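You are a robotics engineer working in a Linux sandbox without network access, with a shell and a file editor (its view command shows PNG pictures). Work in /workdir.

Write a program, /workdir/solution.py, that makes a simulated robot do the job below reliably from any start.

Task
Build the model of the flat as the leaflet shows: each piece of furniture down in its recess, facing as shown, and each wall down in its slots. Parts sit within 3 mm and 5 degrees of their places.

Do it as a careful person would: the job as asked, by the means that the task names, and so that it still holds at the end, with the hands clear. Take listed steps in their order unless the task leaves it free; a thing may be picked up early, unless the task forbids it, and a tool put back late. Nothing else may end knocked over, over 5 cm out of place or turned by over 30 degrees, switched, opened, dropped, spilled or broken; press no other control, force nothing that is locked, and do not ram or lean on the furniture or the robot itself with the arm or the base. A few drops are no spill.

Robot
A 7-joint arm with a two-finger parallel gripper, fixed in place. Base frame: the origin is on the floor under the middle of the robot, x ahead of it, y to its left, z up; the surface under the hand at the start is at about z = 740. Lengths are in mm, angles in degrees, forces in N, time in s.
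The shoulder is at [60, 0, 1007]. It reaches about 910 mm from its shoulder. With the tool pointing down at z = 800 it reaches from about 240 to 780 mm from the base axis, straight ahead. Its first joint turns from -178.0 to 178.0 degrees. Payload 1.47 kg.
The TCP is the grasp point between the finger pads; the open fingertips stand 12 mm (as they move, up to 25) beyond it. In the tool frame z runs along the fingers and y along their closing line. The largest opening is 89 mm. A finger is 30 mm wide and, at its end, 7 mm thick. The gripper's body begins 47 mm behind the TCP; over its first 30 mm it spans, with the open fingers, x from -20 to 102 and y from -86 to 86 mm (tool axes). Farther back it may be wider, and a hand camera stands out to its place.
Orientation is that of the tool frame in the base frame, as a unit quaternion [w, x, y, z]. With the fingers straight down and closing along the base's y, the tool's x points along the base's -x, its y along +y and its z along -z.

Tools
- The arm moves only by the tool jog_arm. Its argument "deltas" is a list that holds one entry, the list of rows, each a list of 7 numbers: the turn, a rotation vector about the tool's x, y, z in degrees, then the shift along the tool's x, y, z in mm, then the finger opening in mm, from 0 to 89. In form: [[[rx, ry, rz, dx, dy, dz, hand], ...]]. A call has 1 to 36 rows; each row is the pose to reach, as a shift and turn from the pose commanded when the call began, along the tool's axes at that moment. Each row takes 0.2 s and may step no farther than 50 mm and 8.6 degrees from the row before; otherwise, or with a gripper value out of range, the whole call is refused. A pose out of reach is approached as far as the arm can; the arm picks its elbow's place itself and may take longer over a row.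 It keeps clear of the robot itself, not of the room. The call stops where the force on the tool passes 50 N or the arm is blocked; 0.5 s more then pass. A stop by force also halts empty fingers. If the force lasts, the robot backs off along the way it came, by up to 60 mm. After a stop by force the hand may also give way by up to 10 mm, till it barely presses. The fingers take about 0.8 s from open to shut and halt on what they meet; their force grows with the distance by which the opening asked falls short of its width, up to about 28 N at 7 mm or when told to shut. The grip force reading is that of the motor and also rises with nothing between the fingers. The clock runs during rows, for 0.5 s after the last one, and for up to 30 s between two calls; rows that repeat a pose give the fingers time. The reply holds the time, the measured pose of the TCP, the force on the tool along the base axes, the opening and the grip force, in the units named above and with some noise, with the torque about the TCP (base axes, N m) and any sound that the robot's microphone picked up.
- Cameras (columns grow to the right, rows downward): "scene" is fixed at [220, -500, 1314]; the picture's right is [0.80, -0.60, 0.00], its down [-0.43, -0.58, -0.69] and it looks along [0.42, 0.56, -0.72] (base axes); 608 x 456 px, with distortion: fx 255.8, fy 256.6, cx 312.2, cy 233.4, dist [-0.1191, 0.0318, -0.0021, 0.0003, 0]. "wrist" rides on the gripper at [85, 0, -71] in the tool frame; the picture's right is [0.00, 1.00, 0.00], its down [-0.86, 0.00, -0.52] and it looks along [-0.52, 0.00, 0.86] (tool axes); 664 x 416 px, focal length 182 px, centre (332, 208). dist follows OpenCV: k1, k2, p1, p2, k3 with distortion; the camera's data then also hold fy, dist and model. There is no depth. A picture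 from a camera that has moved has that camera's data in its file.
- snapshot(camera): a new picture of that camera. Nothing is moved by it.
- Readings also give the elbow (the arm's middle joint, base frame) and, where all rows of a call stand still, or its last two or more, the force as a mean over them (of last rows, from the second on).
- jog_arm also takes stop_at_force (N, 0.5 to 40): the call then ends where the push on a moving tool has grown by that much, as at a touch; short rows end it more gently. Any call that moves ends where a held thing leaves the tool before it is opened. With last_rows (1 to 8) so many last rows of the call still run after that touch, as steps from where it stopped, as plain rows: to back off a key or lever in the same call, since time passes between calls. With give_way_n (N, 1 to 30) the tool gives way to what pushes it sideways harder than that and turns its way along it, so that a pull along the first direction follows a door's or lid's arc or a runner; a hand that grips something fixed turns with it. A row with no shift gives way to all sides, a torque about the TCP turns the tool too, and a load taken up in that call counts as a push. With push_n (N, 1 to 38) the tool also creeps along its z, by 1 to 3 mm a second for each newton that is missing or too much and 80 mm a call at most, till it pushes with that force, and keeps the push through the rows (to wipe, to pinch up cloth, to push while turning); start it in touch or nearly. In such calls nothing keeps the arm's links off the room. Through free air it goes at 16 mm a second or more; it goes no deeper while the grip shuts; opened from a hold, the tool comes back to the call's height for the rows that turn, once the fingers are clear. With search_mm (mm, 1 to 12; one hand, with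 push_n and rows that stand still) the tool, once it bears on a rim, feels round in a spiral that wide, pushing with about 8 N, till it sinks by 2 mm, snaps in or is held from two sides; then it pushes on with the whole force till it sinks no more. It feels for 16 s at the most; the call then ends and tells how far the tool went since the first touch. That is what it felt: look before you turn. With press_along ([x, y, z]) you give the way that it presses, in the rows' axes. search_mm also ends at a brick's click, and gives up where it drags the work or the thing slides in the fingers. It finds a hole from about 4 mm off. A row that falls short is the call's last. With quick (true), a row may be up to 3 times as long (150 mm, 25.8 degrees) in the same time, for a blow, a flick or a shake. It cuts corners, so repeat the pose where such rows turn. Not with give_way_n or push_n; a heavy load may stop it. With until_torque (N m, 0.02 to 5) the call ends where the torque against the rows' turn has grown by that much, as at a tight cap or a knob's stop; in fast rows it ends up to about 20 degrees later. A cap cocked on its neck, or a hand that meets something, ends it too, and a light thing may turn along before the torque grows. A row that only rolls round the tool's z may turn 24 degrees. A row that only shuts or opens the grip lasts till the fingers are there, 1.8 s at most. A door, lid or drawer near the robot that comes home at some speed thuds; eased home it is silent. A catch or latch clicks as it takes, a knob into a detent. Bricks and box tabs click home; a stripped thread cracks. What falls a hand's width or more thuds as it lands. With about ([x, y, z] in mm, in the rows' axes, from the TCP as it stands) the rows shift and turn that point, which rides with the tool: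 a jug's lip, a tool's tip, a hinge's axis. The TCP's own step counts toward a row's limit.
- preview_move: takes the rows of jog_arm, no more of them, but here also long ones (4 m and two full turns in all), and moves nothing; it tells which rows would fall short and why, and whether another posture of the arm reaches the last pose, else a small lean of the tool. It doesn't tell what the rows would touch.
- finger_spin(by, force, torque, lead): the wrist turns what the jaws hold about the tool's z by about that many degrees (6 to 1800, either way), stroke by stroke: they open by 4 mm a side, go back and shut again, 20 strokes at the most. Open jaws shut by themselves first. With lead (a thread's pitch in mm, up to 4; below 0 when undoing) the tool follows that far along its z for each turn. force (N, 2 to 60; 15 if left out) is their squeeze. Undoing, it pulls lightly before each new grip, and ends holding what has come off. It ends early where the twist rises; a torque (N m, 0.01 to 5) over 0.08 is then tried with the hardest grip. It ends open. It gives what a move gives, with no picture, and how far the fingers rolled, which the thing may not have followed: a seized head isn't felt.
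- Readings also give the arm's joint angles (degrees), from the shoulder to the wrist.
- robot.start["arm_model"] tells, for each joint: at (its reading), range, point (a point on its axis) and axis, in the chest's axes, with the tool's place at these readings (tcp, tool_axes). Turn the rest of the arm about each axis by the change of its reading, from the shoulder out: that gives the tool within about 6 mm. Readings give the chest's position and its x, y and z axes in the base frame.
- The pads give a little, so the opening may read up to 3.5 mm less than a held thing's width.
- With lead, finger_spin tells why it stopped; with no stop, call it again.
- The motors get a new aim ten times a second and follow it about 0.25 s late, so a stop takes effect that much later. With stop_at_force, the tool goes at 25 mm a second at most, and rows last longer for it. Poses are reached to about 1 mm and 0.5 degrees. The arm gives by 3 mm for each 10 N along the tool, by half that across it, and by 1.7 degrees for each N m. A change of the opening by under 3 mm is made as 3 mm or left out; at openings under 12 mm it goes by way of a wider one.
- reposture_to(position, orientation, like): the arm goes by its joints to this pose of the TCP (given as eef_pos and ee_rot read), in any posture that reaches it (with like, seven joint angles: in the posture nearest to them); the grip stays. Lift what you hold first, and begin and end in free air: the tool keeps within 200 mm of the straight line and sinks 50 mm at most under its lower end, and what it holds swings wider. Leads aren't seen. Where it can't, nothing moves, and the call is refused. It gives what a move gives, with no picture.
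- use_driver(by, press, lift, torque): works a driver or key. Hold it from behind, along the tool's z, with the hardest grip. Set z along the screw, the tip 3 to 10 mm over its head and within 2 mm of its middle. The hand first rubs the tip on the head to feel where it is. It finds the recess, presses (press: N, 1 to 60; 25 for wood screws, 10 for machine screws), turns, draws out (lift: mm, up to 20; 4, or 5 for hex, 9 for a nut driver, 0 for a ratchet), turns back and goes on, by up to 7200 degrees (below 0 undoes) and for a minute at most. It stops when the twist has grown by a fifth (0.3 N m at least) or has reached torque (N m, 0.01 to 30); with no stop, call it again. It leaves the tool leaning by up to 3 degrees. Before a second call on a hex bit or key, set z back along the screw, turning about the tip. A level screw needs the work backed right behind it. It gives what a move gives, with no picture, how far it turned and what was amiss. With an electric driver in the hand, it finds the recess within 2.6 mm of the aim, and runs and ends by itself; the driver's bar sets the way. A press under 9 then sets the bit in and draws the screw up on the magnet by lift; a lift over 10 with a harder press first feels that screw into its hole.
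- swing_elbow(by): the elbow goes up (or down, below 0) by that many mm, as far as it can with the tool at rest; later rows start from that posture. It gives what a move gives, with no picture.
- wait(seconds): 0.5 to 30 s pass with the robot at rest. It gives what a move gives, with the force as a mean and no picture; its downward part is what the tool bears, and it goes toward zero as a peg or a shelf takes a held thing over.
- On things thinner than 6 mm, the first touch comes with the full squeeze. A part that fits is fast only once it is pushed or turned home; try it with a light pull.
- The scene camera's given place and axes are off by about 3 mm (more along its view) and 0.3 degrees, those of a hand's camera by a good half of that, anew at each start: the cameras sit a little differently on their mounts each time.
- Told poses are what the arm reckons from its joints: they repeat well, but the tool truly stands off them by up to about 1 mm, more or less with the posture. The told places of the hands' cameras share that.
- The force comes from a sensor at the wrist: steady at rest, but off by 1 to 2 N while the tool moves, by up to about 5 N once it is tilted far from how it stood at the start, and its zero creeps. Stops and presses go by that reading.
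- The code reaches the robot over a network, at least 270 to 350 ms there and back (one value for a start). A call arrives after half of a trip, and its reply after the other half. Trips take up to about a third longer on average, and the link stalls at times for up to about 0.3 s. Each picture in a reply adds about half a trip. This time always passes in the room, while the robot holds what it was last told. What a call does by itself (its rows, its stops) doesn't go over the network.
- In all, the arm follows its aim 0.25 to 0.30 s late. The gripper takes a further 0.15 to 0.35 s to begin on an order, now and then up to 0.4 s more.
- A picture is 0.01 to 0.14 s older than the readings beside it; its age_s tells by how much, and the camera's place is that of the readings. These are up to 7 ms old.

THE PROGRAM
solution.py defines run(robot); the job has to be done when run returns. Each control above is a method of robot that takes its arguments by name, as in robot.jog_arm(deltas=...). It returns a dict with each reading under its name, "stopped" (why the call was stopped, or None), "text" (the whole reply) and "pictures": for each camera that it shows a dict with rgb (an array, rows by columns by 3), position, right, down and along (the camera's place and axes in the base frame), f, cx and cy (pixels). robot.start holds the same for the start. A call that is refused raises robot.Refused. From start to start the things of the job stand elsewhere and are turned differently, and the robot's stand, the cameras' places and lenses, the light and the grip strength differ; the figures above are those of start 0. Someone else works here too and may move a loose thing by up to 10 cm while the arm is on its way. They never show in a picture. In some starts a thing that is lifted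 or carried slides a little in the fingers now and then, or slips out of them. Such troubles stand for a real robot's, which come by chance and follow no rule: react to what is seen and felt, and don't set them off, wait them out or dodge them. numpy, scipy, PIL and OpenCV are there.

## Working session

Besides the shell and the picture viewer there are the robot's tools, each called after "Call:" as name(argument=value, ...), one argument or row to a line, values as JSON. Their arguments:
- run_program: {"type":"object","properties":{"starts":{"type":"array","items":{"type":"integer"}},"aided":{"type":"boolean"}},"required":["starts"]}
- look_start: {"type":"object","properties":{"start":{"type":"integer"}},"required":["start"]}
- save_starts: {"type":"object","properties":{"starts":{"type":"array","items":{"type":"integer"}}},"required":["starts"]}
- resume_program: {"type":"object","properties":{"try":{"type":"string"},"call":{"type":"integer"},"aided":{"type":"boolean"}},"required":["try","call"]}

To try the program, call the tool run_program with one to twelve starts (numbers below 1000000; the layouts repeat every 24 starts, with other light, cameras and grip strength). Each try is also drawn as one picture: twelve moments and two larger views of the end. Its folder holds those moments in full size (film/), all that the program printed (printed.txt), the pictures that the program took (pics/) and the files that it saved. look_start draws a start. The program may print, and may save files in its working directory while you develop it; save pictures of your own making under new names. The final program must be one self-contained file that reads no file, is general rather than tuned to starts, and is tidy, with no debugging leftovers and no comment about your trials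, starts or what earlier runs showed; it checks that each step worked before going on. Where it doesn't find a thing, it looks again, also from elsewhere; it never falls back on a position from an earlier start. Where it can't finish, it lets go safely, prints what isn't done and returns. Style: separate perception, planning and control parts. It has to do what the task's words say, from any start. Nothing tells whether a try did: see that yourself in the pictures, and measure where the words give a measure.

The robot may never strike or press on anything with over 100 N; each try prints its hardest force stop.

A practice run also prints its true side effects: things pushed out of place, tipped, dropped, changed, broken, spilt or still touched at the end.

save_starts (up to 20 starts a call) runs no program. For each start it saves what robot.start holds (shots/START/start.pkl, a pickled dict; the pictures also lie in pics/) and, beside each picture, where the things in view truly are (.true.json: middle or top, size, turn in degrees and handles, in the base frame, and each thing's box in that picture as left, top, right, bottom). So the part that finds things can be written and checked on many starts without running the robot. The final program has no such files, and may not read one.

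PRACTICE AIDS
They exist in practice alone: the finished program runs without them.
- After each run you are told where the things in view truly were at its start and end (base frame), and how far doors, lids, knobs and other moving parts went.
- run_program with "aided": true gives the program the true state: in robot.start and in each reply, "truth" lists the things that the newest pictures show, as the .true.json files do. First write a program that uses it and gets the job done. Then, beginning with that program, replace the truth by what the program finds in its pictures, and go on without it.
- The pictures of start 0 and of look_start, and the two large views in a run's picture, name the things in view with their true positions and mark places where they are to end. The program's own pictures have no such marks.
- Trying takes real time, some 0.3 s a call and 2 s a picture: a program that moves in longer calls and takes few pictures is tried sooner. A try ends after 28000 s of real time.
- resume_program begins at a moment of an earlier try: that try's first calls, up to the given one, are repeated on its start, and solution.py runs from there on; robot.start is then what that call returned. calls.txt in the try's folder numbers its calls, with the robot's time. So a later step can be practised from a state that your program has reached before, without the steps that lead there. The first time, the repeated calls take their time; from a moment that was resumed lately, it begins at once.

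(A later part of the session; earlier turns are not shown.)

```bash
cd /workdir; cmp solution.py /tmp/solution_final_c.py; grep -v "^  view\|^  seated\|^[a-z ]*$" runs/071_start81/log.txt | head -150
```

```text
solution.py /tmp/solution_final_c.py differ: byte 44833, line 970
  @call 555 cpu 1 wall 0
  ON END True
  move balcony wall aside 20.4
  grip 6.0 of 6.0 [ 0.96 -0.4   1.13] tilt 45.02 [21.61  0.   97.39]
  hold ref 59
    stop: stopped in row 3: the force on the tool changed by as much as was asked; the commanded pose now lies on the ro [ 0.8 -0.4  1.7]
  rack 0 19.6 [ 0.8 -0.4  1.7]
   fallen 0.82 0.6 0.27 7
   fallen 0.82 0.6 0.27 7
   fallen 0.6 0.82 0.21 180
   fallen 0.6 0.82 0.21 180
  @call 597 cpu 51 wall 154
  in rack [-0.48  0.02  0.01 -0.02 -0.85  0.87] 0.9 0.88
  found again balcony wall [ 117.12   19.39 -117.05  691.07  367.88  904.43]
  move balcony wall aside 15.9
  grip 6.0 of 6.0 [ 0.57 -0.56  1.14] tilt 45.02 [-18.6    0.    97.39]
  hold ref 62
    stop: stopped in row 18: the force on the tool changed by as much as was asked; the commanded pose now lies on the r [ 0.2 -0.8  1.6]
  rack 0 23.5 [ 0.2 -0.8  1.6]
    stop: stopped in row 4: the force on the tool changed by as much as was asked; the commanded pose now lies on the ro [ 0.1 -0.4  1.2]
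  rack 1.2 23.4 [ 0.1 -0.4  1.2]
    stop: stopped in row 4: the force on the tool changed by as much as was asked; the commanded pose now lies on the ro [ 0.4 -0.8  1.5]
  rack -1.2 23.4 [ 0.4 -0.8  1.5]
    stop: stopped in row 4: the force on the tool changed by as much as was asked; the commanded pose now lies on the ro [ 0.7 -0.6  1.3]
  rack 2.4 23.4 [ 0.7 -0.6  1.3]
    stop: stopped in row 4: the force on the tool changed by as much as was asked; the commanded pose now lies on the ro [ 0.8 -0.4  0.8]
  rack -2.4 23.1 [ 0.8 -0.4  0.8]
    stop: stopped in row 4: the force on the tool changed by as much as was asked; the commanded pose now lies on the ro [ 0.2 -0.6  1.1]
  rack 3.6 23.2 [ 0.2 -0.6  1.1]
    stop: stopped in row 4: the force on the tool changed by as much as was asked; the commanded pose now lies on the ro [ 0.1 -1.1  1.4]
  rack -3.6 23.3 [ 0.1 -1.1  1.4]
    stop: stopped in row 4: the force on the tool changed by as much as was asked; the commanded pose now lies on the ro [ 0.4 -0.6  1.6]
  rack 0 23.2 [ 0.4 -0.6  1.6]
  @call 665 cpu 64 wall 316
  in rack [  3.    -0.01  -0.31 -14.01   1.44   0.02] 0.65 0.66
  rack [(np.float64(0.47), np.float64(0.75)), (np.float64(0.47), np.float64(0.14)), (np.float64(0.43), np.float64(0.2))]
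  in rack [  3.    -0.01  -0.31 -14.01   1.44   0.02] 0.65 0.66
  in rack [ -3.     0.01  -0.4  -20.03  -1.29   0.02] 0.45 0.62
  rack [(np.float64(0.47), np.float64(0.14)), (np.float64(0.48), np.float64(0.17)), (np.float64(0.48), np.float64(0.68))]
  in rack [ -3.     0.01  -0.4  -20.03  -1.29   0.02] 0.45 0.62
   places [(np.float64(0.73), 609.0, 434.0, 818.0), (np.float64(0.46), 633.0, -6.0, 783.0)]
   fallen 0.68 0.7 0.33 1
   fallen 0.74 0.71 0.32 6
  found again balcony wall [ -5.94  -1.84  32.21 582.25 411.24 748.46]
  move balcony wall aside 0.3
  grip 6.0 of 6.0 [ 0.27 -0.98  0.74] tilt 6.24 [-1.21  0.   94.6 ]
  hold ref 42
  rack 0 -3.6 [ 0.5 -1.9 -0.6]
  @call 735 cpu 148 wall 562
  in rack [-0.    0.    0.08  0.24  0.19  0.  ] 0.55 0.57
  rack [(np.float64(0.44), np.float64(0.41)), (np.float64(0.33), np.float64(0.07)), (np.float64(0.28), np.float64(0.13))]
  in rack [-0.    0.    0.08  0.24  0.19  0.  ] 0.55 0.57
   places [(np.float64(0.44), 782.0, 397.0, 833.0)]
   fallen 0.87 0.79 0.17 0
   fallen 0.87 0.79 0.17 0
  found again balcony wall [  0.09  -0.02  18.14 648.79 353.15 769.08]
TROUBLE the bathtub can't be reached
  @call 749 cpu 191 wall 634
  move side wall aside 1.4
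  grip 6.0 of 6.0 [ 0.3  -1.13  0.43] tilt 0.23 [14.88  0.   94.6 ]
  hold ref 47
    stop: stopped in row 2: the force on the tool changed by as much as was asked; the commanded pose now lies on the ro [ 0.  -1.4  0.7]
  rack 0 91.2 [ 0.  -1.4  0.7]
    stop: stopped in row 10: the force on the tool changed by as much as was asked; the commanded pose now lies on the r [-0.2 -1.1  0.5]
  rack 1.2 91.2 [-0.2 -1.1  0.5]
    stop: stopped in row 4: the force on the tool changed by as much as was asked; the commanded pose now lies on the ro [ 0.  -1.3  0.8]
  rack -1.2 91.3 [ 0.  -1.3  0.8]
    stop: stopped in row 3: the force on the tool changed by as much as was asked; the commanded pose now lies on the ro [ 0.4 -1.1  0.7]
  rack 2.4 91.1 [ 0.4 -1.1  0.7]
    stop: stopped in row 4: the force on the tool changed by as much as was asked; the commanded pose now lies on the ro [-0.2 -1.3  0.8]
  rack -2.4 91.3 [-0.2 -1.3  0.8]
    stop: stopped in row 4: the force on the tool changed by as much as was asked; the commanded pose now lies on the ro [-0.1 -1.3 -0.1]
  rack 3.6 91.3 [-0.1 -1.3 -0.1]
    stop: stopped in row 4: the force on the tool changed by as much as was asked; the commanded pose now lies on the ro [ 0.3 -1.2  0.7]
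  rack -3.6 91.0 [ 0.3 -1.2  0.7]
    stop: stopped in row 4: the force on the tool changed by as much as was asked; the commanded pose now lies on the ro [-0.2 -1.2  0.7]
  rack 0 91.0 [-0.2 -1.2  0.7]
  @call 785 cpu 200 wall 747
  in rack [ -6.     0.01  -0.28 -29.24  -1.08   0.07] 0.14 0.63
  rack [(np.float64(0.27), np.float64(0.36)), (np.float64(0.19), np.float64(0.14)), (np.float64(0.18), np.float64(0.06))]
  in rack [ -6.     0.01  -0.28 -29.24  -1.08   0.07] 0.14 0.63
  in rack [ 6.    0.    0.06 -4.16  2.42  0.07] 0.14 0.64
  rack [(np.float64(0.25), np.float64(0.06)), (np.float64(0.29), np.float64(0.18)), (np.float64(0.5), np.float64(0.02))]
  in rack [ 6.    0.    0.06 -4.16  2.42  0.07] 0.14 0.64
   places [(np.float64(0.76), 564.0, 155.0, 788.0)]
   fallen 0.22 0.75 0.85 103
   fallen 0.27 0.75 0.83 107
  in rack [  3.    -0.02  -0.78 -20.2    0.84   0.02] 0.17 0.68
  rack [(np.float64(0.35), np.float64(0.04)), (np.float64(0.37), np.float64(0.05)), (np.float64(0.28), np.float64(0.13))]
  in rack [  3.    -0.02  -0.78 -20.2    0.84   0.02] 0.17 0.68
   places [(np.float64(0.86), 739.0, 129.0, 763.0)]
   fallen 0.82 0.95 0.87 86
   fallen 0.82 0.95 0.87 86
  found again side wall [ 86.56  -0.36 -18.3  686.   207.76 772.99]
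TROUBLE the side wall isn't under the fingers
  @call 864 cpu 407 wall 1146
  in rack [ 6.   -0.02 -0.46  7.07  0.74  0.07] 0.11 0.63
  rack [(np.float64(0.33), np.float64(0.12)), (np.float64(0.43), np.float64(0.28)), (np.float64(0.43), np.float64(0.25))]
  in rack [ 6.   -0.02 -0.46  7.07  0.74  0.07] 0.11 0.63
   places [(np.float64(0.65), 731.0, 153.0, 773.0)]
   fallen 0.91 0.91 1.03 87
   fallen 0.91 0.91 1.03 87
  found again side wall [ 87.77  -1.33 -17.   686.79 207.39 773.57]
TROUBLE the side wall isn't under the fingers
  @call 884 cpu 464 wall 1264
  in rack [ 6.   -0.02 -0.31  7.73  0.89  0.07] 0.08 0.63
  rack [(np.float64(0.34), np.float64(0.26)), (np.float64(0.34), np.float64(0.13)), (np.float64(0.46), np.float64(0.33))]
  in rack [ 6.   -0.02 -0.31  7.73  0.89  0.07] 0.08 0.63
   places [(np.float64(0.65), 732.0, 152.0, 773.0)]
   fallen 0.93 0.9 1.02 88
   fallen 0.93 0.9 1.02 88
  found again side wall [ 88.12  -1.88 -16.02 687.15 207.11 773.49]
  move bathtub aside 1.3
  sight [-0.05 -0.06 -0.44 -0.21  0.04  0.41] 0.95 0.73
  sight [ 0.25  0.04  0.28 -0.22  0.22  0.41] 0.89 0.67
  grip 29.9 of 30.0 [-0.49 -1.23  0.26] tilt 0.11 [ 2.94 -0.   38.41]
  hold ref 0
    stop: stopped in row 6: the force on the tool changed by as much as was asked; the commanded pose now lies on the ro [-0.8 -1.   0.6]
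  put down [-0.09 -0.13 -0.03  0.37  0.22  0.65]
  @call 918 cpu 521 wall 1410
  move bathtub seat 0.7
  sight [ 0.    0.   -0.    0.2   0.5   0.02] 0.94 0.84
  sight [ 0.   -0.   -0.03  0.03 -0.22 -0.09] 0.79 0.84
  grip 29.9 of 30.0 [-0.35 -1.4   0.14] tilt 0.26 [ 0.    0.   34.04]
  hold ref 167
  hold 161 of 167
    stop: stopped in row 5: the held thing left the tool; the commanded pose is now the measured one [-0.4 -1.4  0.2]
TROUBLE the part slipped out of the fingers
  @call 933 cpu 545 wall 1470
   places [(np.float64(0.11), 485.0, -124.0, 778.0), (np.float64(0.08), 575.0, -110.0, 833.0)]
   fallen 0.39 0.74 -0.04 147
   fallen 0.39 0.75 -0.03 147
   fallen 0.21 0.68 0.02 110
   fallen 0.22 0.69 0.02 111
   places [(np.float64(0.49), 539.0, 195.0, 788.0), (np.float64(0.47), 804.0, 264.0, 763.0)]
   fallen 0.35 0.61 0.38 111
   fallen 0.37 0.61 0.38 112
   fallen 0.41 0.97 0.64 135
   fallen 0.43 0.97 0.63 135
   places [(np.float64(0.8), 799.0, 244.0, 763.0), (np.float64(0.61), 539.0, 185.0, 783.0)]
   fallen 0.28 0.99 0.88 133
   fallen 0.28 0.99 0.88 133
   fallen 0.35 0.56 0.4 107
   fallen 0.37 0.58 0.38 109
TROUBLE the bathtub isn't to be found
   places [(np.float64(0.58), 539.0, 190.0, 783.0), (np.float64(0.55), 739.0, 249.0, 808.0)]
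   fallen 0.35 0.57 0.42 108
   fallen 0.38 0.57 0.4 107
   fallen 0.4 0.97 0.69 142
   fallen 0.4 0.97 0.69 142
```

View /workdir/runs/071_start81/film.png

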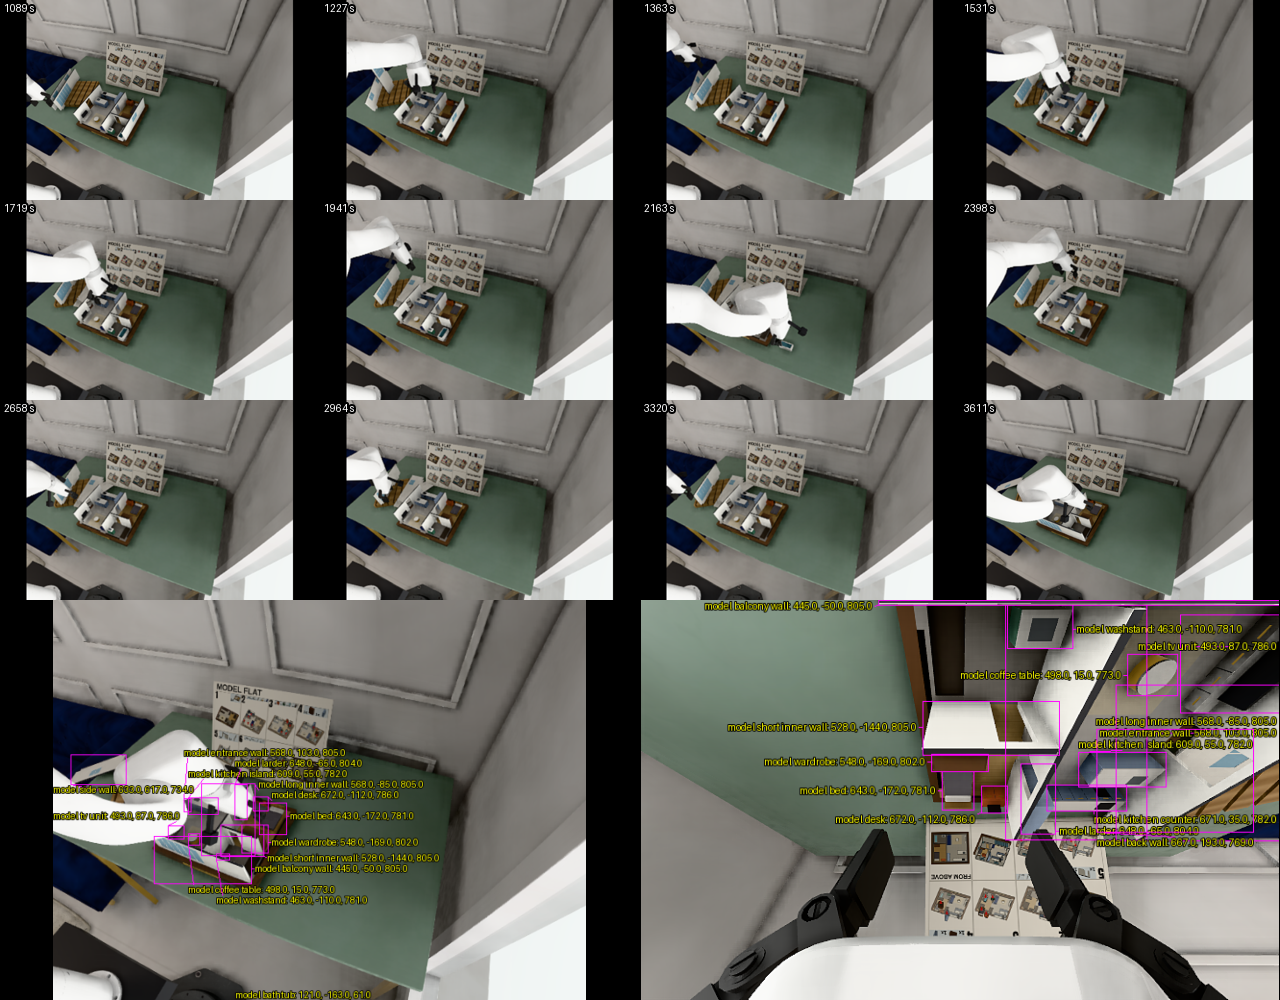

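```bash
cd /workdir; cp /tmp/solution_final_c.py solution.py
rm -rf /tmp/src_variant_d && cp -r src /tmp/src_variant_d && cp /tmp/src_final_c/*.py src/
cmp solution.py runs/069_start139/solution.py && echo "identical to the file of run 069"
python3 -c "import ast,sys; ast.parse(open('solution.py').read()); print('parses')"
grep -nE "open\(|pickle|truth|log\(|_RESUME|debug|TODO" solution.py | head
grep -nE "^(import|from) " solution.py; grep -n "print(" solution.py
for d in runs/069_*; do echo "$(basename $d) slips=$(grep -c 'slipped' $d/printed.txt) :: $(tail -1 $d/printed.txt)"; done
```

```text
identical to the file of run 069
parses
695:# A tone is log(red / green), log(blue / green) and log(brightness), counted from the table's.
719:    logs = np.log(light + 0.004)
6:import copy
7:import functools
8:import itertools
9:from collections import Counter
10:from dataclasses import dataclass, field, replace
12:import cv2
13:import numpy as np
14:from scipy import ndimage
15:from scipy.optimize import least_squares, linear_sum_assignment
16:from scipy.spatial.transform import Rotation
2720:            print(f"Setback: {trouble}")
2761:    print("Not in place: " + ", ".join(left) if left else "The flat is built.")
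069_start127 slips=0 :: The flat is built.
069_start128 slips=1 :: The flat is built.
069_start129 slips=3 :: Not in place: balcony wall, back wall
069_start130 slips=1 :: The flat is built.
069_start131 slips=0 :: The flat is built.
069_start132 slips=2 :: The flat is built.
069_start133 slips=0 :: The flat is built.
069_start134 slips=0 :: The flat is built.
069_start135 slips=0 :: The flat is built.
069_start137 slips=1 :: The flat is built.
069_start138 slips=4 :: The flat is built.
069_start139 slips=0 :: The flat is built.
```

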